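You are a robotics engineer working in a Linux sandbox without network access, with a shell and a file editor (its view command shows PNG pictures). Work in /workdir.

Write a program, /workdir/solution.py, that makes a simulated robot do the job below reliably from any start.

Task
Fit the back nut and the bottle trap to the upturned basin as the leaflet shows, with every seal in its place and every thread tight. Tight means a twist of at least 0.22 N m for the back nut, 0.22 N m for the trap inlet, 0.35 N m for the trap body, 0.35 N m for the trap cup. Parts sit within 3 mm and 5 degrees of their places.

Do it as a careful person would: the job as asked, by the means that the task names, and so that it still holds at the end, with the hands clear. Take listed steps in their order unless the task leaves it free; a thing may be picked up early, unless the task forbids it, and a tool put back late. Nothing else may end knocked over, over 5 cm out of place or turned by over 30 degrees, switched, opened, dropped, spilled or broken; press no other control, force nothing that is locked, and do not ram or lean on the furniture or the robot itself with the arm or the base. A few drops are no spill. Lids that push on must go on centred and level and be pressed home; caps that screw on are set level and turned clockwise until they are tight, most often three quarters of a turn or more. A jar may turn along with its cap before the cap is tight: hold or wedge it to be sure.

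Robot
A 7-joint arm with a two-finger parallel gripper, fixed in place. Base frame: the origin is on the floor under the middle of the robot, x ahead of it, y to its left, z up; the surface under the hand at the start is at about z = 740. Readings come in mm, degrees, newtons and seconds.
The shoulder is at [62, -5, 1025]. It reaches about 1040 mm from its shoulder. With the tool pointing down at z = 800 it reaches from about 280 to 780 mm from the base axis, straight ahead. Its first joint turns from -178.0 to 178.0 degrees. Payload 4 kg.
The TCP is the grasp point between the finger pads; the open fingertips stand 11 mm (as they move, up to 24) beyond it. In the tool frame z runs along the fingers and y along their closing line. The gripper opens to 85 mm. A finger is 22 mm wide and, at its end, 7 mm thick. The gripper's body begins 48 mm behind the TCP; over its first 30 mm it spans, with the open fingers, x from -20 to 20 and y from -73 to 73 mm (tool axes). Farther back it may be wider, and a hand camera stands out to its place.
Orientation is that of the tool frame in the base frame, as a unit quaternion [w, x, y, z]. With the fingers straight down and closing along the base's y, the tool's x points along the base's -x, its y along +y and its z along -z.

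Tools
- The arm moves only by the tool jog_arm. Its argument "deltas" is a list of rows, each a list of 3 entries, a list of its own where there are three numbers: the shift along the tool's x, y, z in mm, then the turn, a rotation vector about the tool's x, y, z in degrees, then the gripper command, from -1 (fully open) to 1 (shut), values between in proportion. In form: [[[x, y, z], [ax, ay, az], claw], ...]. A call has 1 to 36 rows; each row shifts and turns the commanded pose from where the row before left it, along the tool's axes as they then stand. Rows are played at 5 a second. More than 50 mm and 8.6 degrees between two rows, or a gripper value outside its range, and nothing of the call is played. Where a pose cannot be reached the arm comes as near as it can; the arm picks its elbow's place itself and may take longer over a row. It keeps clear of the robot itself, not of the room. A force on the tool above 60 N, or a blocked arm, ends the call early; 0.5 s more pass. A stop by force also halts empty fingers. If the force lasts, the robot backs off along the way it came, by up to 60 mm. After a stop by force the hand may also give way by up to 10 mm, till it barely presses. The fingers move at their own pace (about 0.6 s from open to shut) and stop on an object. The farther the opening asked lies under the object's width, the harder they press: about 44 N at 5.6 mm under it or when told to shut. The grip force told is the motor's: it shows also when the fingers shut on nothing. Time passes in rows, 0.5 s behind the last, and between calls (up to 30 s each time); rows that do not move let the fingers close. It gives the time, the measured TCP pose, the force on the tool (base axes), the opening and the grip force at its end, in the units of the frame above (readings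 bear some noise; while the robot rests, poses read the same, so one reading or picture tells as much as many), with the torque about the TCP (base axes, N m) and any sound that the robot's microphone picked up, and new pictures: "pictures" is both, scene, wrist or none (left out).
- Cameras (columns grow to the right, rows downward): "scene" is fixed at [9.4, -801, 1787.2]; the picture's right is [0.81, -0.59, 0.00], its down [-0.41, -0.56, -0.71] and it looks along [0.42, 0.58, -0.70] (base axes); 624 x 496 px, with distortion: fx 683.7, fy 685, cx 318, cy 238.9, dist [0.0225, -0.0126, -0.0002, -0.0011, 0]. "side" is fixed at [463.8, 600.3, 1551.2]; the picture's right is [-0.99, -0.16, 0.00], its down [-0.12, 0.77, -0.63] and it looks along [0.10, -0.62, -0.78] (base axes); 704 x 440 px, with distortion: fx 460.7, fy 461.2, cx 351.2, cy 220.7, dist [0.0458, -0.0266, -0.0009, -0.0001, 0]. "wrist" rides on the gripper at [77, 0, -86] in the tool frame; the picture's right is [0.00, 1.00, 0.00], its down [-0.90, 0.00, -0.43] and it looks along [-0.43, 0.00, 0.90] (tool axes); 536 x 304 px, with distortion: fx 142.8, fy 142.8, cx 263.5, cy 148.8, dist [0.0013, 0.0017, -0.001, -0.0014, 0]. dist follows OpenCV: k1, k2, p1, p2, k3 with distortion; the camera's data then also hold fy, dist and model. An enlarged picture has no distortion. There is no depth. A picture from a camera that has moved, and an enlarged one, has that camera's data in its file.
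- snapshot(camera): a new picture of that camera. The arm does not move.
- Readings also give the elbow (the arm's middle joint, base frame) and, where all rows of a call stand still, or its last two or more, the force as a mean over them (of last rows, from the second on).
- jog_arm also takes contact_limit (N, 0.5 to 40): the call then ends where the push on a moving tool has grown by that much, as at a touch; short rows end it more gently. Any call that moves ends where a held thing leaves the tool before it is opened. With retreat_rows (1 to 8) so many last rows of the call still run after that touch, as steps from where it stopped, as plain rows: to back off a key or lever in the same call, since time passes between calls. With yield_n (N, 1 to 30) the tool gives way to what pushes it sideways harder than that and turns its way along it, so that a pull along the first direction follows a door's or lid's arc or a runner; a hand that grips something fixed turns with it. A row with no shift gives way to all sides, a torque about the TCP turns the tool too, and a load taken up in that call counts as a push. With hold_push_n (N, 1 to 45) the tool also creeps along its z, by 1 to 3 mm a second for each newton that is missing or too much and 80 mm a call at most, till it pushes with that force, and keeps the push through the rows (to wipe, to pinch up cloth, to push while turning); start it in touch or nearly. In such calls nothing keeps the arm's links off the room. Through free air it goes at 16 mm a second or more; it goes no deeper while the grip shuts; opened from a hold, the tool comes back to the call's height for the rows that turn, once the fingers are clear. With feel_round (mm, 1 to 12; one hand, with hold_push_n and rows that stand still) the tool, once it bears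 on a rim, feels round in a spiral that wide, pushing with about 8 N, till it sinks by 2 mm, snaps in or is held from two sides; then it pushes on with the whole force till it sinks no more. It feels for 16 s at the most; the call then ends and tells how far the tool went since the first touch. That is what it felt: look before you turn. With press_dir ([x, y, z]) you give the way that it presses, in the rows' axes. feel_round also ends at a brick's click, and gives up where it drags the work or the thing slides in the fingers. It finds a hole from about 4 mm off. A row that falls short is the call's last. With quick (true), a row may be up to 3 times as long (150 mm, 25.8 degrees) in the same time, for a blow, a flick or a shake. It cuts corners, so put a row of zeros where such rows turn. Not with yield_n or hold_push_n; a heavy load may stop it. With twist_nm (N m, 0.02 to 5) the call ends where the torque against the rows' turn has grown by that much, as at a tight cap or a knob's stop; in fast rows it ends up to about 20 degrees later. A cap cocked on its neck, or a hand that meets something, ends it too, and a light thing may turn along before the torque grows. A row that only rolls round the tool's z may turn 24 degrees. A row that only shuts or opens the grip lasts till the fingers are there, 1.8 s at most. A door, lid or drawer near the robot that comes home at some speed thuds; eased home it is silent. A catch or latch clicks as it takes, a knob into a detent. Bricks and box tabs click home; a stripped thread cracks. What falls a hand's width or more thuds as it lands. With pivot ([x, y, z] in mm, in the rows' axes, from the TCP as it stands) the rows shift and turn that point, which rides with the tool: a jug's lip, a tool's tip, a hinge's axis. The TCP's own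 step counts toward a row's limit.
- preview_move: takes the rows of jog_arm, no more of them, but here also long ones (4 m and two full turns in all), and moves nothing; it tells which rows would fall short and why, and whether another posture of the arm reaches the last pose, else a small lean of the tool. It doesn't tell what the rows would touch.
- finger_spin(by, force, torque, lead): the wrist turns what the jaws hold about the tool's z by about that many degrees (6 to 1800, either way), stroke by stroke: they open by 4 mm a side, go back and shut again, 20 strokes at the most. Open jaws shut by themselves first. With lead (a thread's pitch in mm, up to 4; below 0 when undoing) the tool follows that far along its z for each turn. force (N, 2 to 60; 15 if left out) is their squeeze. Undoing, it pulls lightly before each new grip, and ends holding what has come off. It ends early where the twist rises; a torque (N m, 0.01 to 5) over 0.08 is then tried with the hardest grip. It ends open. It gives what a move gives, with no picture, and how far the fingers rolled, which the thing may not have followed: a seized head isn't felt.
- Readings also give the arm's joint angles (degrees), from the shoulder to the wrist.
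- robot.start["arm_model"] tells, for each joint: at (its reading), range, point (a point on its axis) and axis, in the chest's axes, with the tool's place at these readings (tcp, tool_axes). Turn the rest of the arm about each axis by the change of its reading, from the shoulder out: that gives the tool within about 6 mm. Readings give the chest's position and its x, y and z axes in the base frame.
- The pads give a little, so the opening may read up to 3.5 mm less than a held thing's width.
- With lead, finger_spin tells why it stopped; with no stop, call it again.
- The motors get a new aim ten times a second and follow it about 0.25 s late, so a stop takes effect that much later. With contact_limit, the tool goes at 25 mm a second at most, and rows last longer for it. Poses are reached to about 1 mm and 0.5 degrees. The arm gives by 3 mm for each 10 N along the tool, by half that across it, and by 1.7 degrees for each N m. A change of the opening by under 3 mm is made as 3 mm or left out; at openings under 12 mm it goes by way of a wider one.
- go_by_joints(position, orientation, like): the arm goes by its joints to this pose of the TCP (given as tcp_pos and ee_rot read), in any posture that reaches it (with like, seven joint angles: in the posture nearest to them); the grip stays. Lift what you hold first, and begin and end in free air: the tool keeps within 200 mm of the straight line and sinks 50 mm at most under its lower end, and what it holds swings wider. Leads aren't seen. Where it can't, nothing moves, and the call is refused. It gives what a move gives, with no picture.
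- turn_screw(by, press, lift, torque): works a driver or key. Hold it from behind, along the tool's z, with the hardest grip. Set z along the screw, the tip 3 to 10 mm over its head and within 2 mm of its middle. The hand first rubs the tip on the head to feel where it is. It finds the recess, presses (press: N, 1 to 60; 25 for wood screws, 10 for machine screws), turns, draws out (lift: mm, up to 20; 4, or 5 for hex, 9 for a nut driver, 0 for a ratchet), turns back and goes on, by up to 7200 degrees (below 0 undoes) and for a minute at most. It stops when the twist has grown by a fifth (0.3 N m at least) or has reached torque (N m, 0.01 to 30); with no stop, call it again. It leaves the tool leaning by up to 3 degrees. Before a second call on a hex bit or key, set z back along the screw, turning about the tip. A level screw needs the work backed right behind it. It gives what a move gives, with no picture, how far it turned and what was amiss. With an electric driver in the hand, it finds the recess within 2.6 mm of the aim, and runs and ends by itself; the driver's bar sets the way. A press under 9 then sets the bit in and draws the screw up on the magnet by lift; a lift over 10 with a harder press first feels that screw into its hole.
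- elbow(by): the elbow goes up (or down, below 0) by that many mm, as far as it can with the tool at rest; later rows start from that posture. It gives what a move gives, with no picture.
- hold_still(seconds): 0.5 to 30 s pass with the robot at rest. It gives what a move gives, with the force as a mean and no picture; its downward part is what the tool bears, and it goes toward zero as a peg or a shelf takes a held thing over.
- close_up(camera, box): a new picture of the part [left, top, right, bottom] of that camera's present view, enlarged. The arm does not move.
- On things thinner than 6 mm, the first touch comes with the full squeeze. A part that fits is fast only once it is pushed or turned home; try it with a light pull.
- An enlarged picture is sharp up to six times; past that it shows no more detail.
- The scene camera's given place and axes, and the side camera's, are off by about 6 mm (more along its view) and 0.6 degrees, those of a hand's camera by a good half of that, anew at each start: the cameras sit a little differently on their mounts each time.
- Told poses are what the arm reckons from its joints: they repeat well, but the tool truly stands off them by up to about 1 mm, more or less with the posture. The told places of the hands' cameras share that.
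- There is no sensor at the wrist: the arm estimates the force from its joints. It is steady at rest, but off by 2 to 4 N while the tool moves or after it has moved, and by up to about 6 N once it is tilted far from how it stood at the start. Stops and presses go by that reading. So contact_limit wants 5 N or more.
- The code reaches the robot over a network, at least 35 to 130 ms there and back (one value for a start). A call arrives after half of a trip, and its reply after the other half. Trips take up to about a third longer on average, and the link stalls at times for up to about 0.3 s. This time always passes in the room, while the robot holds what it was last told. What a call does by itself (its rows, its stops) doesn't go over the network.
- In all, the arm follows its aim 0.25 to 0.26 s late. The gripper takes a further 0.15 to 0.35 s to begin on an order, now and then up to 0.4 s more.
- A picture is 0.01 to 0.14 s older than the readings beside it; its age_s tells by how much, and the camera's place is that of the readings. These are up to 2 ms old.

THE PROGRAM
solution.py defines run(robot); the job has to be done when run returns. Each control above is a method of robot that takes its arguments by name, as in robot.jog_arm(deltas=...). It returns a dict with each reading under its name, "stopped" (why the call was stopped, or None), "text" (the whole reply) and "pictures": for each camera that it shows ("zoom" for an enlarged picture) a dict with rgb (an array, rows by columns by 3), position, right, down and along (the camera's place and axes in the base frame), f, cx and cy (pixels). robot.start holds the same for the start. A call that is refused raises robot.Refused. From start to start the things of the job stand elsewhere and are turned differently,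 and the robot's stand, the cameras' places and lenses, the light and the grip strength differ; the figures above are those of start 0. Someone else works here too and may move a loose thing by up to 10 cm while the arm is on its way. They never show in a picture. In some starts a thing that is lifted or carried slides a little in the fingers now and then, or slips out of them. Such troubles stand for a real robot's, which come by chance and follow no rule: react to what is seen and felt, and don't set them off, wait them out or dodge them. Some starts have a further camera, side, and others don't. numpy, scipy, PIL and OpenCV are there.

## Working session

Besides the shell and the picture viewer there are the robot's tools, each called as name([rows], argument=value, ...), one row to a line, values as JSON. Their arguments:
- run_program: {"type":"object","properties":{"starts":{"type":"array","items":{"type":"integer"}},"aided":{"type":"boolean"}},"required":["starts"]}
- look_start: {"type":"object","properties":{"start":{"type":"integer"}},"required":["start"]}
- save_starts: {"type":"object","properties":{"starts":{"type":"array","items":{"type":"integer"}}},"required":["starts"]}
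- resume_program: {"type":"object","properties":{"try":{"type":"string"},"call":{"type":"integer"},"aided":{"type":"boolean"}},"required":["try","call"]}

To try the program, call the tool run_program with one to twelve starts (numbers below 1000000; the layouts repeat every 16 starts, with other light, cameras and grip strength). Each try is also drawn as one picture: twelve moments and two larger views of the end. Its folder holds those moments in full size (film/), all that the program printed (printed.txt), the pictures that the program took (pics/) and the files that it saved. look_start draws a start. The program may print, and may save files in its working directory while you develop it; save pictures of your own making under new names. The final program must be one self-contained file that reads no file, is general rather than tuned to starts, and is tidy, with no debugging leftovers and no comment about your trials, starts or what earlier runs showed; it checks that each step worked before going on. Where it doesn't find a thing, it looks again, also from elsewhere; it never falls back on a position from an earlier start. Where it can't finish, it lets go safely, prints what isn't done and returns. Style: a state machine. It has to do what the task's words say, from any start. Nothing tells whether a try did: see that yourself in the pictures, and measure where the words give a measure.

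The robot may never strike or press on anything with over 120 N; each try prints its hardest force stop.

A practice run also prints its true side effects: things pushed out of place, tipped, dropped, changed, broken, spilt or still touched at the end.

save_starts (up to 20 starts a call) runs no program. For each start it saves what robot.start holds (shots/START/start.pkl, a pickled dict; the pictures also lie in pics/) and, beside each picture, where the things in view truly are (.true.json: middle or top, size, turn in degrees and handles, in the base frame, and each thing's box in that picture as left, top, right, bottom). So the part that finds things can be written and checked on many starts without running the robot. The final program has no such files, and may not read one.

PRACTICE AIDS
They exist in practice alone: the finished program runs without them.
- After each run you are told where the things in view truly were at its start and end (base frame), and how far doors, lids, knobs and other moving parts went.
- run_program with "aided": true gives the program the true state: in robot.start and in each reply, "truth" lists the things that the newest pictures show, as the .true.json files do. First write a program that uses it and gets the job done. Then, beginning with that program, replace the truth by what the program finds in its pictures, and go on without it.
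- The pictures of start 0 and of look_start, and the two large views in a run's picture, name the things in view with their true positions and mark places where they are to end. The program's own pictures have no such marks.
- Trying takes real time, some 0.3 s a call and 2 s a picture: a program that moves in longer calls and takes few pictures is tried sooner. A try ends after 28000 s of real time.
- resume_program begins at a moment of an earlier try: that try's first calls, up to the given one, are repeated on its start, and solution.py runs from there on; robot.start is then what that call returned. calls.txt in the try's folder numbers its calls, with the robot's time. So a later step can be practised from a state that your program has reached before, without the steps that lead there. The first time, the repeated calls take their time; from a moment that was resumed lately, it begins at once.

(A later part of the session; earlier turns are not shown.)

```bash
cd /workdir; cat src/e_*.py src/f_*.py
```

```text
# ---------------------------------------------------------------- the arm

SHOULDER = np.array([60.0, 0.0, 1025.0])
UPPER_ARM, FOREARM, HAND = 420.8, 314.4, 309.5
JOINT_LIMITS = np.array([175, 126, 175, 145, 175, 117, 175])
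STRETCH = 727.0
OPEN = 85.0


class Trouble(Exception):
    """A step did not go as it was meant to."""


def tip(width):
    """How far the fingertips stand beyond the TCP at an opening."""
    return 11 + 57.15 * (np.sqrt(1 - ((width / 2 - 5.4) / 57.15) ** 2) - 0.76)


def hand_balls(width):
    """The hand at an opening as balls (x, y, z, radius) in the tool frame, all but the fingers with a margin."""
    finger = [(x, 3.5, 0, 0) for x in (-11, 0, 11)]
    finger += [(x, 3.5, -z, 3.5) for x in (-7.5, 0, 7.5) for z in np.arange(3.5, 39, 7)]
    finger += [(x, y, z, radius) for side, y, z, radius in ((6, 8, -42, 10), (9, 20, -54, 14)) for x in (-side, side)]
    fingers = [np.multiply(np.add(finger, (0, width / 2, tip(width), 0)), (1, side, 1, 1)) for side in (-1, 1)]
    body = [(0, y, -70, 26) for y in range(-54, 55, 18)] + [(0, 0, -z, 53) for z in range(115, 330, 30)]
    return np.vstack([*fingers, body, (0, 0, -175, 82), (50, 0, -95, 35), (76, 0, -95, 35)])


def finger_blocks(width):
    return tuple(Block((-11, y, tip(width) - 45), (11, y + 7, tip(width))) for y in (width / 2, -width / 2 - 7))


def hand(yaw, lean=(0, 0, 0)):
    """The tool pointing down with its camera towards yaw, then leant by a level rotation vector."""
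    return turn(lean) @ turn(yaw * Z) @ np.diag([1, -1, -1])


def yaw_and_lean(R):
    lean = swing(-Z, R[:, 2])
    return heading(turn(-lean) @ R[:, 0]), lean


def posture(pose):
    """Joint angles with the elbow up, and the places of the elbow and the wrist."""
    def about(a, b, axis):
        return np.degrees(np.arctan2(np.linalg.det([a, b, axis]), a @ b))

    wrist = pose.p - HAND * pose.axis
    span = min(np.linalg.norm(wrist - SHOULDER), UPPER_ARM + FOREARM - 0.1)
    bearing = heading(wrist - SHOULDER)
    pitch = angle_between(Z, wrist - SHOULDER) - np.degrees(
        np.arccos(np.clip((UPPER_ARM ** 2 + span ** 2 - FOREARM ** 2) / (2 * UPPER_ARM * span), -1, 1)))
    elbow = SHOULDER + UPPER_ARM * (np.cos(np.radians(pitch)) * Z + np.sin(np.radians(pitch)) * towards(bearing))
    forearm = unit(wrist - elbow)
    hinge = unit(np.cross(forearm, pose.axis))
    return np.array([bearing, pitch, 0, angle_between(elbow - SHOULDER, forearm), about(towards(bearing + 90), hinge, -forearm),
                     angle_between(forearm, pose.axis), about(-hinge, pose.R[:, 1], -pose.axis)]), elbow, wrist


def stretch(pose):
    return np.linalg.norm(pose.p - HAND * pose.axis - SHOULDER)


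def strain(pose, margin=12):
    """How awkward a pose is for the arm; infinite within margin degrees of a joint's end or of a straight wrist."""
    if stretch(pose) > STRETCH + (6 if margin < 6 else 0):
        return np.inf
    joints = posture(pose)[0]
    if (np.abs(joints) > JOINT_LIMITS - margin).any() or joints[5] < 10 + margin or abs(joints[4]) > 125 - margin:
        return np.inf
    return (((180 - pose.tilt) / 35) ** 2 + (joints[4] / 90) ** 4 + (joints[6] / 130) ** 4
            + (max(stretch(pose) - 690, 0) / 50) ** 2)


def within_reach(pose):
    """The pose, drawn level towards the shoulder if it is too far out."""
    offset = pose.p - HAND * pose.axis - SHOULDER
    excess = np.linalg.norm(level(offset)) - np.sqrt((STRETCH - 2) ** 2 - offset[2] ** 2)
    return pose.moved(-max(excess, 0) * unit(level(offset)))


def between(start, end, step=40.0):
    """Poses on the way from start to end; the wrist rolls the way round that its joint allows."""
    (yaw, lean), (last_yaw, last_lean) = yaw_and_lean(start.R), yaw_and_lean(end.R)
    roll = wrap(last_yaw - yaw)
    if abs(roll) > 8:
        roll += 360 * round((posture(end)[0][6] - posture(start)[0][6] - roll) / 360)
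    count = 1 + int(max(np.linalg.norm(end.p - start.p) / step, np.hypot(roll, np.linalg.norm(last_lean - lean)) / 7.5))
    return [Pose(start.p + share * (end.p - start.p), hand(yaw + share * roll, lean + share * (last_lean - lean)))
            for share in np.arange(1, count + 1) / count]


class Arm:
    """Moves the tool, works the gripper and takes pictures with the hand camera."""

    def __init__(self, robot):
        self.robot = robot
        self.opening = OPEN
        self.correction = Pose()
        self.lost = False
        self.read(robot.start)
        self.lens = Picture(robot.start['pictures']['wrist'])
        self.mount = self.pose.inv @ self.lens.pose

    def read(self, reply):
        self.pose = Pose(reply['tcp_pos'], Rotation.from_quat(np.roll(reply['ee_rot'], -1)).as_matrix())
        self.width = reply['grip_width']
        self.lost = self.lost or 'left the tool' in (reply['stopped'] or '')
        return reply

    def holding(self, width):
        return not self.lost and abs(self.width - width) < 4.5

    def play(self, poses, **options):
        """Goes through closely spaced poses. Returns False if a touch ended the move early."""
        rows = []
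        for step in (a.inv @ b for a, b in zip([self.pose, *poses], poses)):
            rows.append([step.p.tolist(), Rotation.from_matrix(step.R).as_rotvec(degrees=True).tolist(),
                         float(1 - 2 * self.opening / OPEN)])
        for first in range(0, len(rows), 36):
            stopped = self.read(self.robot.jog_arm(deltas=rows[first:first + 36], **options))['stopped']
            if stopped and 'as much as was asked' in stopped:
                return False
            if stopped:
                raise Trouble(stopped)
        return True

    def move(self, *poses, step=40.0, **options):
        legs = zip([self.pose, *poses], poses)
        return self.play([pose for start, end in legs for pose in between(start, end, step)], **options)

    def settle(self, pose):
        """Takes out what is left of the way to a pose that the tool is close to."""
        for _ in range(3):
            if np.linalg.norm(pose.p - self.pose.p) < 0.45 and Rotation.from_matrix(pose.R @ self.pose.R.T).magnitude() < 0.005:
                break
            self.move(pose)

    def feel(self, pose, force=7):
        """Goes slowly towards a pose until it touches. Returns how far it fell short."""
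        self.move(pose, step=3, contact_limit=force)
        return np.linalg.norm(pose.p - self.pose.p)

    def grip(self, opening):
        if min(opening, OPEN) != self.opening:
            self.opening, self.lost = min(opening, OPEN), False
            self.play([self.pose])

    def feel_round(self):
        """Presses down lightly and feels in a spiral for the hole."""
        still = [[0, 0, 0], [0, 0, 0], float(1 - 2 * self.opening / OPEN)]
        self.read(self.robot.jog_arm(deltas=[still] * 5, hold_push_n=8, feel_round=5, press_dir=(-self.pose.R[2]).tolist()))

    def unwind(self, pose):
        """Goes by the joints to a pose in free air, with the elbow up."""
        self.read(self.robot.go_by_joints(position=pose.p.tolist(), like=posture(pose)[0].tolist(),
                                          orientation=np.roll(Rotation.from_matrix(pose.R).as_quat(), 1).tolist()))

    def spin(self, torque):
        """Screws on what is between the jaws. Returns the degrees turned and whether the torque was reached."""
        reply = self.read(self.robot.finger_spin(by=1440, force=20, torque=torque, lead=2.3))
        self.opening = min(self.width, OPEN)
        return abs(reply.get('fingers rolled', 0)), 'rose to the torque' in reply['text']

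    def picture(self, point, radius):
        """An enlarged picture of a ball."""
        balls = (self.pose @ self.mount).inv @ point + radius * np.vstack([np.eye(3), -np.eye(3)])
        uv = self.lens.project(self.lens.pose @ balls)
        size = np.array(self.lens.rgb.shape[1::-1])
        low, high = np.clip(uv.min(0), 0, size - 20), np.clip(uv.max(0), 20, size)
        return self.close_up([*low, *high])

    def wide_picture(self):
        """The middle of the half of the view in which the fingers do not show."""
        height, width = self.lens.rgb.shape[:2]
        return self.close_up([width / 4, 0, 3 * width / 4, height / 2 + 1])

    def close_up(self, box):
        shot = self.robot.close_up(camera='wrist', box=[int(edge) for edge in box])['pictures']['zoom']
        return Picture(shot, self.correction)


# ---------------------------------------------------------------- planning

CRUISE = 85.0
BEARINGS = range(0, 360, 15)


@dataclass(frozen=True)
class Grasp:
    """The tool's pose in a part's frame, and the openings with the part between the fingers and let go."""
    tool: Pose
    width: float
    opening: float
    cost: float = 0


def tool_at(anchor, closing, approach, width, depth=0.0, offset=0.0):
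    """The tool with anchor midway between its pads, depth behind the fingertips and offset along its x."""
    R = np.c_[np.cross(closing, approach), closing, approach]
    return Pose(anchor - R @ (offset, 0, tip(width) - depth), R)


def end_grasps(part, pitches, upturned=False):
    """Grasps over the top of a part, or over its foot, with the pads' lower corner at the grip level."""
    width = 23 if part.soft else part.grip_width
    over = Pose(part.height * Z, turn(180 * X)) if upturned else Pose()
    for bearing, pitch, room in itertools.product(BEARINGS, pitches, (16, 8)):
        offset = np.clip(0.6 * pitch, -6, 6)
        anchor = ((0 if upturned else part.grip_level) + (11 - abs(offset)) * np.sin(np.radians(abs(pitch)))) * Z
        tool = tool_at(anchor, towards(bearing), turn(pitch * towards(bearing)) @ -Z, width, offset=offset)
        yield Grasp(over @ tool, width, part.grip_width + room, (pitch / 40) ** 2 + 0.4 * (room < 16))


def side_grasps(part):
    """Grasps of a tall part from any side, round its middle or by its ends; the body is best held across its outlet."""
    if part is BODY:
        middle, span = OUTLET_LEVEL * Z, OUTLET_REACH + part.radius
        holds = [(bearing, middle + (OUTLET_REACH - span / 2) * X, span, 0) for bearing in (0, 180)]
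        holds += [(bearing, middle, 2 * part.radius, 1) for bearing in (90, 270)]
    else:
        holds = [(bearing, (12 * Z if part is INLET else part.middle), part.grip_width, 0) for bearing in BEARINGS]
    for (bearing, anchor, width, cost), pitch in itertools.product(holds, range(-175, 180, 10)):
        tool = tool_at(anchor, towards(bearing), turn(pitch * towards(bearing)) @ -Z, width, 9 if part is INLET else 16)
        yield Grasp(tool, width, min(width + 14, OPEN), cost)
    for bearing, side in itertools.product(BEARINGS, (-1, 1)):
        if part is not BODY or 30 < bearing < 330:
            yield Grasp(tool_at(part.middle, side * Z, -towards(bearing), part.height), part.height, part.height + 14, 2)


def wall_grasps(part, pose):
    """Pinches of a thin ring's wall, best where it stands highest."""
    radius = (part.radius + np.sqrt(part.bore ** 2 - 11 ** 2)) / 2 - 0.1
    for bearing, side, roll, pitch in itertools.product(BEARINGS, (-1, 1), range(-24, 25, 8), (-10, 0, 10)):
        outward = towards(bearing)
        tool = tool_at(radius * outward, side * outward, -Z, 16)
        tool = tool.turned(pitch * outward, radius * outward).turned(roll * np.cross(Z, outward), radius * outward)
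        yield Grasp(tool, 8, 17, (roll / 30) ** 2 + (pitch / 8) ** 2 - 20 * (pose.R @ outward)[2])


def carried(balls, poses):
    """The balls at each of the poses."""
    return np.vstack([np.c_[pose @ balls[:, :3], balls[:, 3]] for pose in poses])


def lowest(balls, pose):
    return ((pose @ balls[:, :3])[:, 2] - balls[:, 3]).min()


def laden_balls(part, grasp):
    points = grasp.tool.inv @ skin(part.solids, 9)
    return np.vstack([hand_balls(grasp.width), np.c_[points, np.zeros(len(points))]])


def cheapest(options, extra):
    """Of (cost, choice) pairs, the choice whose cost plus extra(choice) is least; None if all are infinite."""
    least, best = np.inf, None
    for cost, choice in sorted(options, key=lambda option: option[0]):
        if cost >= least:
            break
        total = cost + extra(choice)
        if total < least:
            least, best = total, choice
    return best


class Planner:
    """Chooses poses and ways for the tool that the arm can reach and that keep clear of what is in the room."""

    def __init__(self, room, arm):
        self.room, self.arm = room, arm

    def crowding(self, balls, poses, without=()):
        """A cost for nearness to things at any of the poses; infinite where the hand or the forearm would hit one."""
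        _, elbow, wrist = posture(poses[0])
        forearm = np.c_[spaced(wrist, elbow, 60), np.full(7, 65)]
        gaps = self.room.gaps(np.vstack([carried(balls, poses), forearm]), without)
        return np.inf if gaps.min() < -1.5 else np.sum(np.clip(1 - gaps[1:] / 12, 0, 2) ** 2)

    def effort(self, pose):
        """The strain at a pose plus a little for the way there."""
        roll = wrap(yaw_and_lean(pose.R)[0] - yaw_and_lean(self.arm.pose.R)[0])
        return strain(pose) + abs(roll) / 400 + np.linalg.norm(pose.p - self.arm.pose.p) / 800

    def passable(self, start, end, balls, margin):
        poses = between(start, end, 20)
        rolls = [posture(pose)[0][[4, 6]] for pose in [start, *poses]]
        return (all(strain(pose, 2) < np.inf for pose in poses[1::2]) and np.abs(np.diff(rolls, axis=0)).max() < 60
                and self.room.gaps(carried(balls, poses)).min() > margin)

    def route(self, goal, balls):
        """The lowest way to a goal that goes up, across well over the table, and down."""
        ends = []
        for pose in (self.arm.pose, goal):
            margin = min(self.room.gaps(carried(balls, [pose])).min() - 2, 8)
            least = max(self.room.table + CRUISE - lowest(balls, pose), 0)
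            raised = [(lift, within_reach(pose.moved((least + lift) * Z))) for lift in (0, 20, 50, 100, 150, 210)]
            ends.append([(lift, top) for lift, top in raised if self.passable(pose, top, balls, margin)])
        ways = [(a + b, [up, down, goal]) for (a, up), (b, down) in itertools.product(*ends)]
        return cheapest(ways, lambda way: 0 if self.passable(way[0], way[1], balls, 10) else np.inf)

    def views(self, point, count, distance=225, slant=30, without=()):
        """Tool poses from which the camera has a free sight of a point, from clearly different sides."""
        outward = np.cross(unit(level(point)), Z)
        turns = [hand(yaw, lean * outward) for yaw in range(0, 360, 30) for lean in (0, 15, 30)]
        options = []
        for steep, bearing in itertools.product((-15, 0, 10), range(0, 360, 30)):
            back = turn(bearing * Z) @ turn((slant + steep) * Y) @ Z
            rays = (point + 20 * spokes(20, 20))[:, None] + back * np.arange(35, distance, 10.0)[:, None]
            hidden = np.mean(np.any([gap(*body, rays) < 0 for body in self.room.bodies(without)], axis=(0, 2)))
            for R in turns:
                x, y, z = -back @ R
                if -0.38 * z < x < 0.18 * z and abs(y) < 1.1 * z:
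                    pose = Pose(point + distance * back - R @ self.arm.mount.p, R)
                    options.append((self.effort(pose) + 6 * hidden + abs(steep) / 15, (pose, back)))
        balls, chosen = hand_balls(OPEN), []

        def extra(option):
            pose, back = option
            gaps = self.room.gaps(carried(balls, [pose]))
            apart = min([angle_between(back, other) for _, other in chosen], default=90)
            return np.inf if gaps[0] < 70 or gaps.min() < 15 or apart < 20 else max(42 - apart, 0) / 8

        for _ in range(count):
            chosen += filter(None, [cheapest(options, extra)])
        return [pose for pose, _ in chosen]

    def approach(self, part, grasp):
        """The poses from which the hand goes in to take a part, and at which it takes it."""
        tool = self.room.loose[part] @ grasp.tool
        top = (tool.inv @ self.room.loose[part] @ part.skin)[:, 2].min()
        return tool.moved((top - tip(grasp.opening) - 22) * tool.axis), tool

    def pick_up(self, part, grasps, sequel):
        """The best of some grasps; sequel(grasp) is the cost of what has to follow it."""
        def extra(grasp):
            hover, tool = self.approach(part, grasp)
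            if max(strain(hover), strain(tool.moved(25 * Z))) == np.inf:
                return np.inf
            way = [tool, Pose((tool.p + hover.p) / 2, tool.R), hover]
            cost = self.crowding(hand_balls(grasp.opening), way, [part]) + self.crowding(hand_balls(grasp.width), [tool], [part])
            return cost if cost == np.inf else cost + sequel(grasp)

        tools = [(grasp, self.room.loose[part] @ grasp.tool) for grasp in grasps]
        return cheapest([(grasp.cost + self.effort(tool), grasp) for grasp, tool in tools if tool.tilt > 115], extra)

    def put_on(self, part, grasp):
        """The tool's poses with a part just over the stack, and with it as far down as it is brought."""
        goal, top = self.room.goal(part), self.room.stack_top()
        end = Pose(level(goal.p) + (top + 1 if part.thin else goal.p[2] + part.run_in) * Z, goal.R)
        options = []
        for yaw in (180,) if part is BODY else BEARINGS:
            tool = end.turned(yaw * Z, end.p) @ grasp.tool
            hover = tool.moved((top + 13 - end.p[2]) * Z)
            options.append((self.effort(tool) + strain(hover), (hover, tool)))
        balls = hand_balls(grasp.opening)
        return cheapest(options, lambda poses: 0 if self.room.gaps(carried(balls, poses[1:])).min() > -4 else np.inf)

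    def free_spots(self, part, near):
        """A few places on the table with room round them and well within reach, the nearest first."""
        places = grid(self.room.basin.p, 480, 40).reshape(-1, 3)
        radius = np.linalg.norm(level(places), axis=1)
        places = places[(places[:, 0] > 410) & (radius > 480) & (radius < 690) & (np.abs(places[:, 1]) < 460)]
        spots = []
        for place in sorted(places, key=lambda place: np.linalg.norm(place - near)):
            if (all(np.linalg.norm(place - spot) > 75 for spot in spots)
                    and self.room.gaps(np.array([[*(place + 20 * Z), 60]]), [part])[1:].min(initial=99) > 15):
                spots.append(place)
        return spots[:5]

    def put_down(self, part, grasp, spots, attitudes):
        """The tool's and the part's poses where it is set on the table in one of the attitudes, and the cost of that.

        A tall part that is left lying should lie across the arm, which can then lean over its end to raise it."""
        balls, options = hand_balls(grasp.opening), []
        for (rank, spot), R in itertools.product(enumerate(spots), attitudes):
            pose = self.room.resting(part, R, spot)
            fall = max(self.room.table - 1 - lowest(balls, pose @ grasp.tool), 0)
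            if (pose @ grasp.tool).tilt > 112 and fall < (35 if part.flat else 3):
                for turned in (pose.moved(fall * Z).turned(yaw * Z, spot) for yaw in BEARINGS):
                    tool = turned @ grasp.tool
                    cost = strain(tool) + 0.25 * rank + fall / 15
                    cost += pose.tilt / 30 if part.flat else 12 * (turned.axis @ unit(level(spot))) ** 2
                    options.append((cost, (tool, turned, cost)))

        def extra(option):
            tool, away = option[0], option[0].moved(-50 * option[0].axis)
            return self.crowding(balls, [tool, away], [part]) if strain(away) < np.inf else np.inf

        return cheapest(options, extra)

    def grasp_to_fit(self, part):
        """A grasp with which a part can go straight onto the stack, or None."""
        pose = self.room.loose[part]
        grasps = wall_grasps(part, pose) if part.thin else end_grasps(part, (0,) if part is BODY else range(-24, 25, 8))
        return self.pick_up(part, grasps, lambda grasp: 0 if self.put_on(part, grasp) else np.inf)

    def grasp_to_shift(self, part):
        """A grasp with which a part can be set down upright, or else nearer to upright, or else somewhere handier.

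        Returns the grasp, and the spots and attitudes to set it down in."""
        pose = self.room.loose[part]
        if part.flat:
            grasps = [grasp for upturned in (False, True) for grasp in end_grasps(part, range(-60, 61, 12), upturned)]
        else:
            grasps = list(end_grasps(part, range(-40, 41, 8)) if pose.tilt < 50 else side_grasps(part))
        spots = self.free_spots(part, pose.p)
        tilts = (-55, -40, 40, 55) if part.flat else (-90, 90)
        for attitudes in (lambda grasp: [np.eye(3)],
                          lambda grasp: [turn(tilt * grasp.tool.R[:, 1]) for tilt in tilts if abs(grasp.tool.R[2, 1]) < 0.1],
                          lambda grasp: [pose.R]):
            costs = {}

            def sequel(grasp):
                key = (grasp.opening, *(tuple(np.round((R @ grasp.tool.R)[2], 2)) for R in attitudes(grasp)))
                if key not in costs:
                    option = self.put_down(part, grasp, spots, attitudes(grasp))
                    costs[key] = option[2] if option else np.inf
                return costs[key]

            best = self.pick_up(part, grasps, sequel)
            if best:
                return best, (spots, attitudes(best))
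        raise Trouble('there is no way to take it')

    def scoop(self, part):
        """Tool poses that hook a finger under a thin ring's edge and push the ring up onto its peg."""
        centre, rim = self.room.loose[part].p, part.radius - 2.3
        track = ((6, 30), (6, -3.5), (-1, -3.5), (-3.5, 1), (-7, 4.5), (-12, 5), (0, 30))
        options = []
        for bearing, side, lean in itertools.product(BEARINGS, (-1, 1), (28, 35, 42)):
            outward = towards(bearing)
            approach = turn(lean * np.cross(Z, outward)) @ -Z
            upward = np.cross(np.cross(Z, outward), approach)
            poses = [tool_at(centre + (rim + r) * outward + z * Z + 15 * upward, side * upward, approach, 30) for r, z in track]
            options.append((self.effort(poses[1]) + strain(poses[0]) + strain(poses[-2]) + abs(lean - 35) / 7, poses))
        balls = hand_balls(30)
        return cheapest(options, lambda poses: self.crowding(balls, [poses[1], poses[0], poses[-2]], [part]))
```

```bash
cd /workdir; cat src/g_*.py; cat dev/tail.py dev/build.sh dev/lg dev/vt.py dev/t27.py dev/t21.py dev/par.sh
```

```text
# ---------------------------------------------------------------- the job

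# Rounds of pictures over the table: the camera's distance from the base, its height over the table,
# its direction relative to outward, and the bearings at which it stops.
SURVEYS = ((630, 445, 90, (38, 16, -6, -26, -44)),
           (760, 400, 0, (-48, -28, -8, 12, 36)),
           (520, 420, -90, (62, 42, 22, 2, -18, -38, -58)))

# Views of the waste stub: the camera's direction relative to outward, the tool's lean,
# and where the stub is from the camera in the tool's axes.
CALIBRATION_VIEWS = ((90, 0, (0, 0, 135)), (90, 0, (-50, 90, 200)), (30, 0, (-30, -70, 150)), (-30, 0, (-30, 70, 150)),
                     (-90, 0, (-50, -90, 200)), (-90, 0, (0, 0, 135)), (-90, 20, (0, 0, 150)))

TRIES_PER_PART = 14


class Job:
    """The state machine. Each state is a method that returns the next one, or None at the end."""

    def __init__(self, robot):
        self.robot, self.room, self.arm = robot, Room(), Arm(robot)
        self.planner = Planner(self.room, self.arm)
        self.grasp = None
        self.restaging = None
        self.pictures = []
        self.calibrated = self.tight = False
        self.surveys = self.tries = 0

    def run(self):
        state = self.begin
        while state:
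            try:
                state = state()
            except (Trouble, self.robot.Refused) as trouble:
                print(f'{self.part.name if self.part else "end"}: {state.__name__}: {trouble}')
                state = self.after_trouble(state)

    def after_trouble(self, state):
        self.tries += 1
        if state == self.finish or self.tries > TRIES_PER_PART + 3:
            return self.report
        return self.let_go if state == self.set_down else self.recover

    @property
    def waiting(self):
        return [part for part in LEAFLET_ORDER if part not in self.room.fitted]

    @property
    def part(self):
        return next(iter(self.waiting), None)

    # ------------------------------------------------------------ helpers

    def travel(self, goal):
        balls = laden_balls(self.part, self.grasp) if self.grasp else hand_balls(self.arm.opening)
        way = self.planner.route(goal, balls)
        if not way:
            raise Trouble('there is no clear way')
        self.arm.move(*way)
        if np.linalg.norm(self.arm.pose.p - goal.p) > 12 or angle_between(self.arm.pose.axis, goal.axis) > 4:
            raise Trouble('the arm fell short')
        self.check_grip()

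    def check_grip(self):
        if self.grasp and not self.arm.holding(self.grasp.width):
            raise Trouble('the fingers do not hold it')

    def look(self, point, radius, **options):
        """Close pictures of a point from three sides."""
        self.arm.grip(OPEN)
        pictures = []
        for pose in self.planner.views(point, 3, without=self.waiting, **options):
            self.travel(pose)
            pictures.append(self.arm.picture(point, radius))
        return pictures

    def examine(self, part, place):
        """Looks at a place for a part; the tall parts are alike in colour, so they are told apart by shape."""
        pictures = self.look(place, 58 if part.flat else 68)
        if pictures:
            self.room.recognise([part] if part.flat else [other for other in self.waiting if not other.flat], pictures, place)

    def finger_screens(self):
        return [(finger_blocks(self.arm.width), self.arm.pose)]

    def release(self):
        self.arm.grip(self.grasp.opening)
        self.grasp = None

    def rise_clear(self, height):
        """Goes straight up until the fingertips are over a height."""
        rise = max(height + 12 - lowest(hand_balls(self.arm.width), self.arm.pose), 0)
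        self.arm.move(within_reach(self.arm.pose.moved(rise * Z)), step=15)

    def over_stack(self, height, width, yaws=BEARINGS):
        """The handiest upright pose on the stack's axis with the fingertips at a height."""
        anchor = level(self.room.basin.p) + height * Z
        return min((tool_at(anchor, towards(yaw), -Z, width) for yaw in yaws), key=self.planner.effort)

    # ------------------------------------------------------------ states: getting to know the room

    def begin(self):
        self.arm.grip(OPEN)
        self.arm.unwind(Pose(500 * towards(20) + (self.room.table + 360) * Z, hand(110)))
        return self.survey

    def survey(self):
        """Takes a round of pictures, another round each time, and finds the large things in them."""
        radius, height, yaw, bearings = SURVEYS[self.surveys % len(SURVEYS)]
        self.surveys += 1
        self.arm.grip(OPEN)
        self.pictures = []
        for bearing in bearings:
            R = hand(bearing + yaw)
            self.travel(within_reach(Pose(radius * towards(bearing) + (self.room.table + height) * Z - R @ self.arm.mount.p, R)))
            self.pictures.append(self.arm.wide_picture())
        if self.calibrated:
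            return self.search
        self.room.find_basin(self.pictures)
        if self.room.basin:
            self.room.find_leaflet(self.pictures)
        if not self.room.leaflet:
            raise Trouble('the basin and the leaflet are not in the pictures')
        return self.calibrate

    def calibrate(self):
        """Finds the waste stub exactly, and with it how the camera sits on its mount."""
        top = self.room.basin.p + STUB_TOP * Z
        pictures, sightings = [], []
        for yaw, lean, offset in CALIBRATION_VIEWS:
            R = hand(heading(top) + yaw, lean * np.cross(unit(level(top)), Z))
            self.travel(within_reach(Pose(top - R @ (offset + self.arm.mount.p), R)))
            picture = self.arm.picture(top, 38)
            shifts = grid(np.zeros(3), 14, 1.2) + np.array([-5, 0, 5])[:, None, None, None] * Z
            pose, share = best_fit(STUB_BORE, search(STUB_BORE, [Pose(top)], [picture], shifts, 1.2, 2), [picture],
                                   UPRIGHT, (2, 1.2, 0.8, 0.6), 1.5)
            if share > 0.4:
                pictures.append(picture)
                sightings.append(pose.p)
        if len(pictures) < 5:
            raise Trouble('the waste stub is not clear in the pictures')
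        top = calibrate(pictures, sightings, top[2])[0]
        top, correction, misfit = calibrate(pictures, sightings, self.touch_stub(top))
        if misfit > 0.7:
            raise Trouble('the views of the waste stub do not agree')
        self.arm.correction, self.room.table, self.calibrated = correction, top[2] - STUB_TOP, True
        self.room.basin = Pose(top - STUB_TOP * Z, self.room.basin.R)
        for picture in self.pictures:
            picture.pose = picture.pose @ correction
        self.room.find_leaflet(self.pictures)
        return self.search

    def touch_stub(self, top):
        """The height of the stub's rim, by a touch with both fingertips."""
        self.arm.grip(32)
        hover = tool_at(top + 12 * Z, unit(level(top)), -Z, 32)
        hover = min((hover, hover.turned(180 * Z, hover.p)), key=self.planner.effort)
        self.travel(hover)
        self.arm.settle(hover)
        short = self.arm.feel(hover.moved(-22 * Z))
        height = self.arm.pose.p[2] - tip(self.arm.width)
        self.arm.move(hover)
        if not 2 < short < 18:
            raise Trouble('the waste stub is not where it was seen')
        return height

    def search(self):
        """Takes a close look at the likely places of each part whose place is not known."""
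        self.room.find_board(self.pictures)
        seen = []
        for part in sorted(self.waiting, key=lambda part: (part in (BLACK, WHITE), not part.flat)):
            if part not in self.room.loose:
                for place in self.room.likely_places(part, self.pictures)[:5]:
                    if part.flat or all(np.linalg.norm(place - other) > 30 for other in seen):
                        self.examine(part, place)
                        seen += [] if part.flat else [place]
                    if part in self.room.loose:
                        break
        if self.part in self.room.loose:
            return self.find
        self.tries += 2
        return self.check if self.tries <= TRIES_PER_PART else self.finish

    # ------------------------------------------------------------ states: taking a part

    def find(self):
        """Looks afresh at the place where the part was last known to be."""
        if self.tries > TRIES_PER_PART:
            return self.finish
        if self.part in self.room.loose:
            self.examine(self.part, self.room.loose.pop(self.part) @ self.part.middle)
        if self.part not in self.room.loose:
            return self.survey
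        return self.unseat if self.part.thin and self.room.on_peg(self.part) else self.pick

    def unseat(self):
        """A limp seal on its peg offers no hold, so a fingertip first lifts one side onto the peg."""
        poses = self.planner.scoop(self.part)
        if not poses:
            raise Trouble('there is no room to lift its edge')
        self.arm.grip(30)
        self.travel(poses[0])
        self.arm.settle(poses[0])
        if self.arm.feel(poses[1]) > 3:
            raise Trouble('the finger met something on the way down')
        self.arm.settle(poses[1])
        self.arm.move(*poses[2:-1], step=1.5)
        self.arm.move(poses[-1], step=15)
        self.tries += 1
        return self.find

    def pick(self):
        part = self.part
        grasp, self.restaging = self.planner.grasp_to_fit(part), None
        if not grasp:
            grasp, self.restaging = self.planner.grasp_to_shift(part)
        self.arm.grip(grasp.opening)
        self.travel(self.planner.approach(part, grasp)[0])
        if not self.room.confirm(part, self.arm.picture(self.room.loose[part] @ part.middle, 52), self.finger_screens()):
            raise Trouble('it is no longer where it was seen')
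        hover, tool = self.planner.approach(part, grasp)
        self.arm.settle(hover)
        if self.arm.feel(tool.moved(-Z if part.grip_level < 1 else 0 * Z), 8) > 3.5:
            self.arm.move(hover, step=15)
            raise Trouble('the fingers met something on the way in')
        self.arm.grip(grasp.width if part.soft else 0)
        self.grasp, self.tight = grasp, False
        del self.room.loose[part]
        self.check_grip()
        self.arm.move(self.arm.pose.moved(25 * Z), step=8)
        self.check_grip()
        return self.set_down if self.restaging else self.carry

    def set_down(self):
        """Puts the held part on the table, as nearly upright as this grasp allows."""
        spots, attitudes = self.restaging or (self.planner.free_spots(self.part, self.arm.pose.p), [np.eye(3)])
        option = self.planner.put_down(self.part, self.grasp, spots, attitudes)
        if not option:
            raise Trouble('there is no place to set it down')
        tool, pose, _ = option
        self.travel(tool.moved(18 * Z))
        self.arm.settle(tool.moved(18 * Z))
        self.arm.feel(tool.moved(-4 * Z), 6)
        self.release()
        self.room.loose[self.part] = pose
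        self.arm.move(self.arm.pose.moved(-50 * tool.axis), step=15)
        self.tries += 1
        return self.find

    # ------------------------------------------------------------ states: fitting a part

    def carry(self):
        """Brings the part over the stack and looks how it sits in the fingers now."""
        self.travel(self.poses_on_stack()[0])
        self.arm.settle(self.poses_on_stack()[0])
        held = self.arm.pose @ self.grasp.tool.inv
        picture = self.arm.picture(held @ self.part.middle, 45)
        held = self.room.in_hand(self.part, held, picture, self.arm.pose, self.finger_screens())
        if not held:
            raise Trouble('it is not seen in the fingers')
        self.grasp = replace(self.grasp, tool=held.inv @ self.arm.pose)
        return self.place

    def poses_on_stack(self):
        poses = self.planner.put_on(self.part, self.grasp)
        if not poses:
            raise Trouble('it cannot be put on as it is held')
        return poses

    def place(self):
        """Lowers the part until it bears, and lets go."""
        part = self.part
        hover, tool = self.poses_on_stack()
        self.arm.move(hover, step=10)
        self.arm.settle(hover)
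        self.arm.feel(tool.moved(-3 * Z))
        if not (part.soft or part.thin) and self.arm.pose.p[2] > tool.p[2] + 3.5:
            self.arm.feel_round()
            self.arm.feel(tool.moved(-3 * Z))
            if self.arm.pose.p[2] > tool.p[2] + 3.5:
                self.arm.move(self.arm.pose.moved((hover.p[2] - self.arm.pose.p[2]) * Z), step=8)
                raise Trouble('it does not go down')
        self.release()
        if part.torque:
            return self.tighten
        self.rise_clear(self.room.stack_top() + part.height)
        return self.check

    def tighten(self):
        part = self.part
        foot = self.room.goal(part).p[2] + part.run_in
        self.arm.grip(part.grip_width + 14)
        tool = self.over_stack(foot + part.grip_level, part.grip_width)
        if np.linalg.norm(level(self.arm.pose.p - tool.p)) > 20:
            self.travel(tool.moved(35 * Z))
        self.arm.move(tool, step=8)
        self.arm.settle(tool)
        turned = 0
        for _ in range(4):
            degrees, self.tight = self.arm.spin(part.torque)
            turned += degrees
            if self.tight or turned > 1800:
                break
        self.arm.grip(part.grip_width + 14)
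        self.rise_clear(foot + part.height)
        self.tries += not self.tight
        return self.check

    def check(self):
        """Looks at the stack to see whether the part is on it, and how."""
        part, goal = self.part, self.room.goal(self.part)
        pose = self.room.on_stack(part, self.look(goal @ part.middle + 10 * Z, 55, distance=200, slant=40))
        if pose is None:
            return self.survey
        centred = np.linalg.norm(level(pose.p - goal.p)) < 3 and pose.tilt < 5
        proud = pose.p[2] - goal.p[2]
        if centred and proud < 2.8 and (self.tight or not part.torque):
            self.room.fitted[part] = goal
            self.tight, self.tries, self.surveys = False, 0, 0
            return self.find if self.part else self.finish
        self.tries += 1
        self.room.loose[part] = pose
        if self.tries > TRIES_PER_PART:
            return self.finish
        if centred and part.torque and proud < part.run_in + 3:
            del self.room.loose[part]
            return self.tighten
        return self.nudge if not part.torque and np.linalg.norm(level(pose.p - goal.p)) < 14 else self.pick

    def nudge(self):
        """Centres a ring that hangs on the stack by closing the fingers round it from two sides."""
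        part = self.part
        pose = self.room.loose.pop(part)
        height = max((pose @ part.skin)[:, 2].min() - 3, self.room.goal(part).p[2] + 1)
        self.arm.grip(OPEN)
        tool = self.over_stack(height, part.grip_width, [heading(pose.p - self.room.basin.p) + turn for turn in (0, 180)])
        self.travel(within_reach(tool.moved((self.room.stack_top() + 15 - height) * Z)))
        for _ in range(2):
            self.arm.move(tool, step=8, contact_limit=8)
            self.arm.settle(tool)
            self.arm.grip(2 * part.radius)
            self.arm.grip(2 * part.radius + 20)
            tool = min((tool.turned(angle * Z, tool.p) for angle in (-90, 90)), key=strain)
        self.rise_clear(self.room.stack_top() + part.height)
        return self.check

    # ------------------------------------------------------------ states: troubles and the end

    def recover(self):
        """After a trouble: what is still held is set down; what is not is looked for."""
        if self.grasp and self.arm.holding(self.grasp.width):
            self.restaging = None
            return self.set_down
        return self.let_go

    def let_go(self):
        lost = self.grasp and self.arm.pose @ self.grasp.tool.inv @ self.part.middle
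        self.arm.grip(self.grasp.opening if self.grasp else self.arm.width + 6)
        self.grasp = None
        self.arm.move(within_reach(self.arm.pose.moved(-40 * self.arm.pose.axis)), step=15)
        if not self.calibrated:
            return self.survey if self.tries <= TRIES_PER_PART else self.finish
        if lost is None:
            return self.find
        if np.linalg.norm(level(lost - self.room.basin.p)) < 45:
            return self.check
        self.room.loose[self.part] = self.room.resting(self.part, np.eye(3), lost)
        return self.find

    def finish(self):
        bearing = heading(self.arm.pose.p)
        self.travel(Pose(450 * towards(bearing) + (self.room.table + 340) * Z, hand(bearing + 90)))
        return self.report

    def report(self):
        print('Not done: ' + ', '.join(part.name for part in self.waiting) if self.waiting else 'The trap is fitted.')


def run(robot):
    Job(robot).run()


# ================= DEV ONLY =================
import pickle as _pk, time as _t, builtins as _b
np.set_printoptions(precision=1, suppress=True, linewidth=200)
_N = {BLACK:'thick black washer'}
class _Spy:
    def __init__(s, r): s.r = r; s.n = 0; s.truth = {}; s.clock = 0; s.note(r.start); s.start = r.start; s.Refused = r.Refused
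    def note(s, x):
        for t in x.get('truth') or []: s.truth[t['name']] = t
        s.clock = x.get('clock', s.clock); return x
    def __getattr__(s, k):
        def f(**kw):
            x = getattr(s.r, k)(**kw); s.n += 1
            ex = [l for l in x['text'].split('\n') if l.startswith(('heard', 'out of reach', 'fingers rolled', 'felt', 'feel')) or (l.startswith('stopped') and 'as much as was asked' not in l)]
            if ex or 'feel_round' in kw: _log('     !', k, [l[:110] for l in ex], x['text'].split('\n')[-1][:200] if 'feel_round' in kw else '')
            return s.note(x)
        return f
_F = open('log.txt', 'w'); _S = []; _K = [0]
def _log(*a): _b.print(*a, file=_F, flush=True)
def print(*a): _log('  >>', *a); _b.print('#%d' % _S[0].n, str(a[0])[:100])
def _short(p): return p.name.replace('trap ', '').replace('back ', '').replace('dip ', '').split()[0] if p else '-'
def _err(part, pose):
    t = _S[0].truth.get(_N.get(part, part.name))
    if t is None or pose is None: return ''
    pts = pose @ part.skin; m = pose @ part.middle + (11.3 * pose.R[:, 0] if part is BODY else 0)
    return 'err%s tilt%.0f/%d' % (m - t['centre'], pose.tilt, t['tilt']) + (' yaw%.0f/%d' % (heading(pose.R[:, 0]), t['yaw']) if part is BODY else '')
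def _save(tag, pics, part=None, pose=None, screens=(), **extra):
    _K[0] += 1; name = 'z%03d_%s' % (_K[0], tag); ims = []
    for p in pics:
        im = p.rgb[:, :, ::-1].copy()
        if pose is not None:
            for u, v in p.project(outline(part.solids, pose, p.pose.p, 2, screens)[0]):
                if 1 <= u < im.shape[1] - 1 and 1 <= v < im.shape[0] - 1: im[int(v + .5), int(u + .5)] = (0, 255, 255)
        ims.append(im)
    if ims: cv2.imwrite(name + '.jpg', np.hstack(ims), [1, 93])
    enc = lambda q: None if q is None else (q.p, q.R)
    R = _S[1].room
    _pk.dump(dict(pics=[dict(rgb=p.rgb, position=p.pose.p, right=p.pose.R[:, 0], down=p.pose.R[:, 1], along=p.pose.R[:, 2], f=p.f, cx=p.centre[0], cy=p.centre[1]) for p in pics],
        part=part and part.name, pose=enc(pose), truth=dict(_S[0].truth), tool=enc(_S[1].arm.pose), width=_S[1].arm.width,
        room=dict(table=R.table, white=R.white, basin=enc(R.basin), leaflet=enc(R.leaflet), board=enc(R.board), loose={p.name: enc(q) for p, q in R.loose.items()}, fitted={p.name: enc(q) for p, q in R.fitted.items()}),
        **{k: enc(v) if isinstance(v, Pose) else v for k, v in extra.items()}), open(name + '.pkl', 'wb'))
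    return name[:4]
def _wrap(cls, name, after):
    f = getattr(cls, name)
    def g(self, *a, **k):
        before = dict(self.loose) if cls is Room else None
        r = f(self, *a, **k); after(self, r, before, *a, **k); return r
    setattr(cls, name, g)
def _sh(R, part, pose, pics, screens=None): return -1 if pose is None else support(part.solids, pose, pics, 2, R.stack([part]) if screens is None else screens)[0]
_wrap(Room, 'recognise', lambda R, r, b, parts, pics, place: _log('   ', _save('rec_' + _short(r or parts[0]), pics, r, R.loose.get(r), place=place, parts=[p.name for p in parts]), 'recognise', _short(r), place if r is None else R.loose[r].p, r and '%.2f' % _sh(R, r, R.loose[r], pics), r and _err(r, R.loose[r])))
_wrap(Room, 'confirm', lambda R, r, b, part, pic, scr: _log('   ', _save('con_' + _short(part), [pic], part, R.loose[part], scr, before=b[part]), 'confirm', r, R.loose[part].p - b[part].p, '%.2f' % _sh(R, part, R.loose[part], [pic], scr), _err(part, R.loose[part])))
_wrap(Room, 'in_hand', lambda R, r, b, part, ex, pic, tool, scr: _log('   ', _save('hand_' + _short(part), [pic], part, r, scr, expected=ex), 'in_hand', r and (r @ part.middle - ex @ part.middle) @ tool.R, r and swing(ex.axis, r.axis) @ tool.R, '%.2f' % _sh(R, part, r, [pic], scr), _err(part, r), 'exp', _err(part, ex)))
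_wrap(Room, 'on_stack', lambda R, r, b, part, pics: _log('   ', _save('chk_' + _short(part), pics, part, r, R.stack([part])), 'on_stack', r and r.p - R.goal(part).p, '%.2f' % _sh(R, part, r, pics), _err(part, r or R.goal(part))))
_wrap(Room, 'find_board', lambda R, r, b, pics: _log('   ', _save('sur', pics), 'board', R.board and R.board.p))
_wrap(Arm, 'feel', lambda A, r, b, pose, *a: _log('    feel left', pose.p - A.pose.p))
_wrap(Planner, 'pick_up', lambda P, r, b, part, *a: _log('    grasp', r and 'pitch %d open %d lean %.0f' % (180 - r.tool.tilt, r.opening, 180 - (P.room.loose[part] @ r.tool).tilt)))
_cal = calibrate
def calibrate(*a):
    r = _cal(*a); _log('    cal', len(a[0]), r[0], r[1].p, Rotation.from_matrix(r[1].R).as_rotvec(degrees=True), '%.2f' % r[2]); return r
def _state(name):
    f = getattr(Job, name)
    def g(self):
        _log('#%d t%.0f %s %s w%.1f tries%d' % (_S[0].n, _S[0].clock, name.upper(), _short(self.part), self.arm.width, self.tries))
        R = self.room; enc = lambda q: None if q is None else (q.p.tolist(), q.R.tolist())
        if name == 'find': _log('STATE', _S[0].n, repr(dict(table=float(R.table), white=R.white.tolist(), basin=enc(R.basin), leaflet=enc(R.leaflet), board=enc(R.board), corr=enc(self.arm.correction), opening=float(self.arm.opening), loose={p.name: enc(q) for p, q in R.loose.items()}, fitted=len(R.fitted))))
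        return f(self)
    g.__name__ = name; setattr(Job, name, g)
for _n in 'begin survey calibrate search find unseat pick set_down carry place tighten check nudge recover let_go finish'.split(): _state(_n)
RESUME = None
def run(robot):
    _S[:] = [_Spy(robot)]
    if 'wrist' not in robot.start['pictures']: _S[0].start = dict(robot.start, pictures=robot.snapshot(camera='wrist')['pictures'])
    job = Job(_S[0]); _S.append(job); t0 = _t.process_time()
    if RESUME:
        n, d = RESUME; _S[0].n += n; R = job.room; dec = lambda q: q and Pose(*q)
        R.table, R.white, R.basin, R.leaflet, R.board = d['table'], np.array(d['white']), dec(d['basin']), dec(d['leaflet']), dec(d['board'])
        R.loose = {p: dec(d['loose'][p.name]) for p in LEAFLET_ORDER if p.name in d['loose']}; R.fitted = {p: R.goal(p) for p in LEAFLET_ORDER[:d['fitted']]}
        job.arm.correction, job.arm.opening, job.calibrated, job.begin = dec(d['corr']), d['opening'], True, job.find
    try: job.run()
    except Exception:
        import traceback; _log(traceback.format_exc()); _b.print(traceback.format_exc()[-900:])
    _b.print('calls', _S[0].n, 'clock %.0f cpu %.0f' % (_S[0].clock, _t.process_time() - t0))
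#!/bin/bash
# build.sh        -> final solution.py ; build.sh dev [run_dir call] -> with dev tail (optionally resuming)
cd /workdir; cat src/[a-z]_*.py > solution.py
if [ "$1" = dev ]; then cat dev/tail.py >> solution.py
  [ -n "$2" ] && echo "RESUME = ($3, $(grep "^STATE $3 " runs/$2/log.txt | head -1 | cut -d' ' -f3-))" >> solution.py
  [ -f dev/extra.py ] && cat dev/extra.py >> solution.py
fi
python3 -c "import ast;ast.parse(open('solution.py').read())"; wc -l solution.py
#!/bin/bash
grep -v "^STATE" /workdir/runs/$1/log.txt | cut -c1-${2:-190}
import sys,pickle,glob,time,os
src=''.join(open(f).read() for f in sorted(glob.glob('/workdir/src/[a-z]_*.py')))
exec(compile(src,'src','exec'))
sys.path.insert(0,'/workdir/dev')
from mont import mont
np.set_printoptions(precision=2,suppress=True,linewidth=170)
def load(s,n): return pickle.load(open(f'/workdir/dev/d{s}/{n}.pkl','rb'))
def draw(pic,bodies,crop=None,screens=()):
    im=pic.rgb[:,:,::-1].copy()
    for k,(solids,pose) in enumerate(bodies):
        pts,_=outline(solids,pose,pic.pose.p,max(1.5,3*pic.pixel_size(pose.p)),screens)
        for u,v in pic.project(pts):
            if 0<=u<im.shape[1]-.5 and 0<=v<im.shape[0]-.5: im[int(v+.5),int(u+.5)]=[(0,255,255),(255,0,255),(0,255,0)][k%3]
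    return im
PART={p.name:p for p in LEAFLET_ORDER}
def zload(f):
    d=pickle.load(open(f,'rb')); dec=lambda q: q and Pose(*q); r=Room(); q=d['room']
    r.table,r.white,r.basin,r.leaflet,r.board=q['table'],q['white'],dec(q['basin']),dec(q['leaflet']),dec(q['board'])
    r.loose={PART[k]:dec(v) for k,v in q['loose'].items()}; r.fitted={PART[k]:dec(v) for k,v in q['fitted'].items()}
    for k in ('pose','tool','expected','before'):
        if k in d: d[k]=dec(d[k])
    d['part']=PART.get(d['part'])
    return d,r,[Picture(p) for p in d['pics']]
def tname(p): return 'thick black washer' if p is BLACK else p.name
exec(open('/workdir/dev/vt.py').read())
def balanced(part,pose,P):
    out=[]
    for p in P:
        pts,tan=visible_edges(part.solids,pose,p,2,())
        if len(pts)<5: out+= [0]*4; continue
        st=p.match(pts,tan,.45)[2]**2; n=p.doubled_normals(pts,tan); b=np.rint(np.arctan2(n[:,1],n[:,0])*2/np.pi).astype(int)%4
        out+=[st[b==k].mean() for k in range(4) if (b==k).sum()>3]
    return np.exp(np.mean(np.log(np.array(out)+.02)))-.02
files=sorted(glob.glob('/workdir/runs/031_*/z*neg.pkl'))[int(sys.argv[1])>0::2]
for f in files:
    d,r,P=zload(f); T=d['truth']; k=min(T,key=lambda k:np.hypot(*(d['place']-T[k]['centre'])[:2])); dist=np.hypot(*(d['place']-T[k]['centre'])[:2])
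    if len(P)<3: print(f[-22:-8],'views',len(P)); continue
    o=''
    for th in (False,True):
        if th and dist<35 and k.startswith(('trap','dip')): break
        sh=grid(np.zeros(3),29,2.4)
        b=max((r.fit(p,[r.resting(p,R,d['place']) for R in attitudes(p,th)],P[:2],sh) for p in (DIP,CUP,INLET,BODY)),key=lambda x:x.weight)
        q=refine(b.part.solids,b.pose,P,FREE,(1.5,1,.8))
        o+=' | %s t%d z%+d sh %.2f hold %.2f all %.2f bal %.2f'%(b.part.name[-4:],b.pose.tilt,(q@b.part.skin)[:,2].min()-740,b.share,support(b.part.solids,b.pose,P[2:])[0],support(b.part.solids,q,P)[0],balanced(b.part,q,P))
    print(f[-19:-8],(k[-5:] if dist<35 else 'NONE '),o,flush=True)
exec(open('/workdir/dev/vt.py').read())
CAL=pickle.load(open('/workdir/dev/cal.pkl','rb'))
N={'black':(BLACK,'thick black washer'),'white':(WHITE,'white washer'),'red':(RED,'red seal'),'green':(GREEN,'green seal'),'nut':(NUT,'back nut'),'blue':(BLUE,'blue seal'),'tube':(DIP,'dip tube'),'cup':(CUP,'trap cup'),'inlet':(INLET,'trap inlet'),'body':(BODY,'trap body')}
def room(s):
    r=Room(); r.__dict__.update(pickle.load(open('/tmp/room%d.pkl'%s,'rb'))); return r
if __name__=='__main__':
  rng=np.random.default_rng(0)
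  for s in map(int,sys.argv[1:]):
    C=Pose(*CAL[s][1:]); r=room(s); o=''; t0=time.time()
    for n,(part,name) in N.items():
        D=[load(s,n+str(k)) for k in (1,2)]; P=[Picture(d,C) for d in D]; t=D[0]['truth'][name]; c=np.array(t['centre'])+rng.uniform(-8,8,3)
        got=r.recognise([part] if part.flat else [DIP,CUP,INLET,BODY],P,c)
        if got is not part: o+=' | %s->%s'%(n,got and got.name); continue
        q=r.loose[part]; f=r.judge(part,q,P); m=q@part.middle+(11.3*q.R[:,0] if part is BODY else 0)
        o+=' | %s %.2f c%.1f e%.1f t%d/%d'%(n[:3],f.share,f.colour,np.hypot(*(m-t['centre'])[:2]),q.tilt,t['tilt'])
    print(s,o,'%.0fs'%(time.time()-t0),flush=True)
#!/bin/bash
export OMP_NUM_THREADS=1 OPENBLAS_NUM_THREADS=1
python3 $1 0 1 2 3 4 5 6 7 > /tmp/a.txt 2>&1 &
python3 $1 8 9 10 11 12 13 14 15 > /tmp/b.txt 2>&1
wait; cat /tmp/a.txt /tmp/b.txt
```

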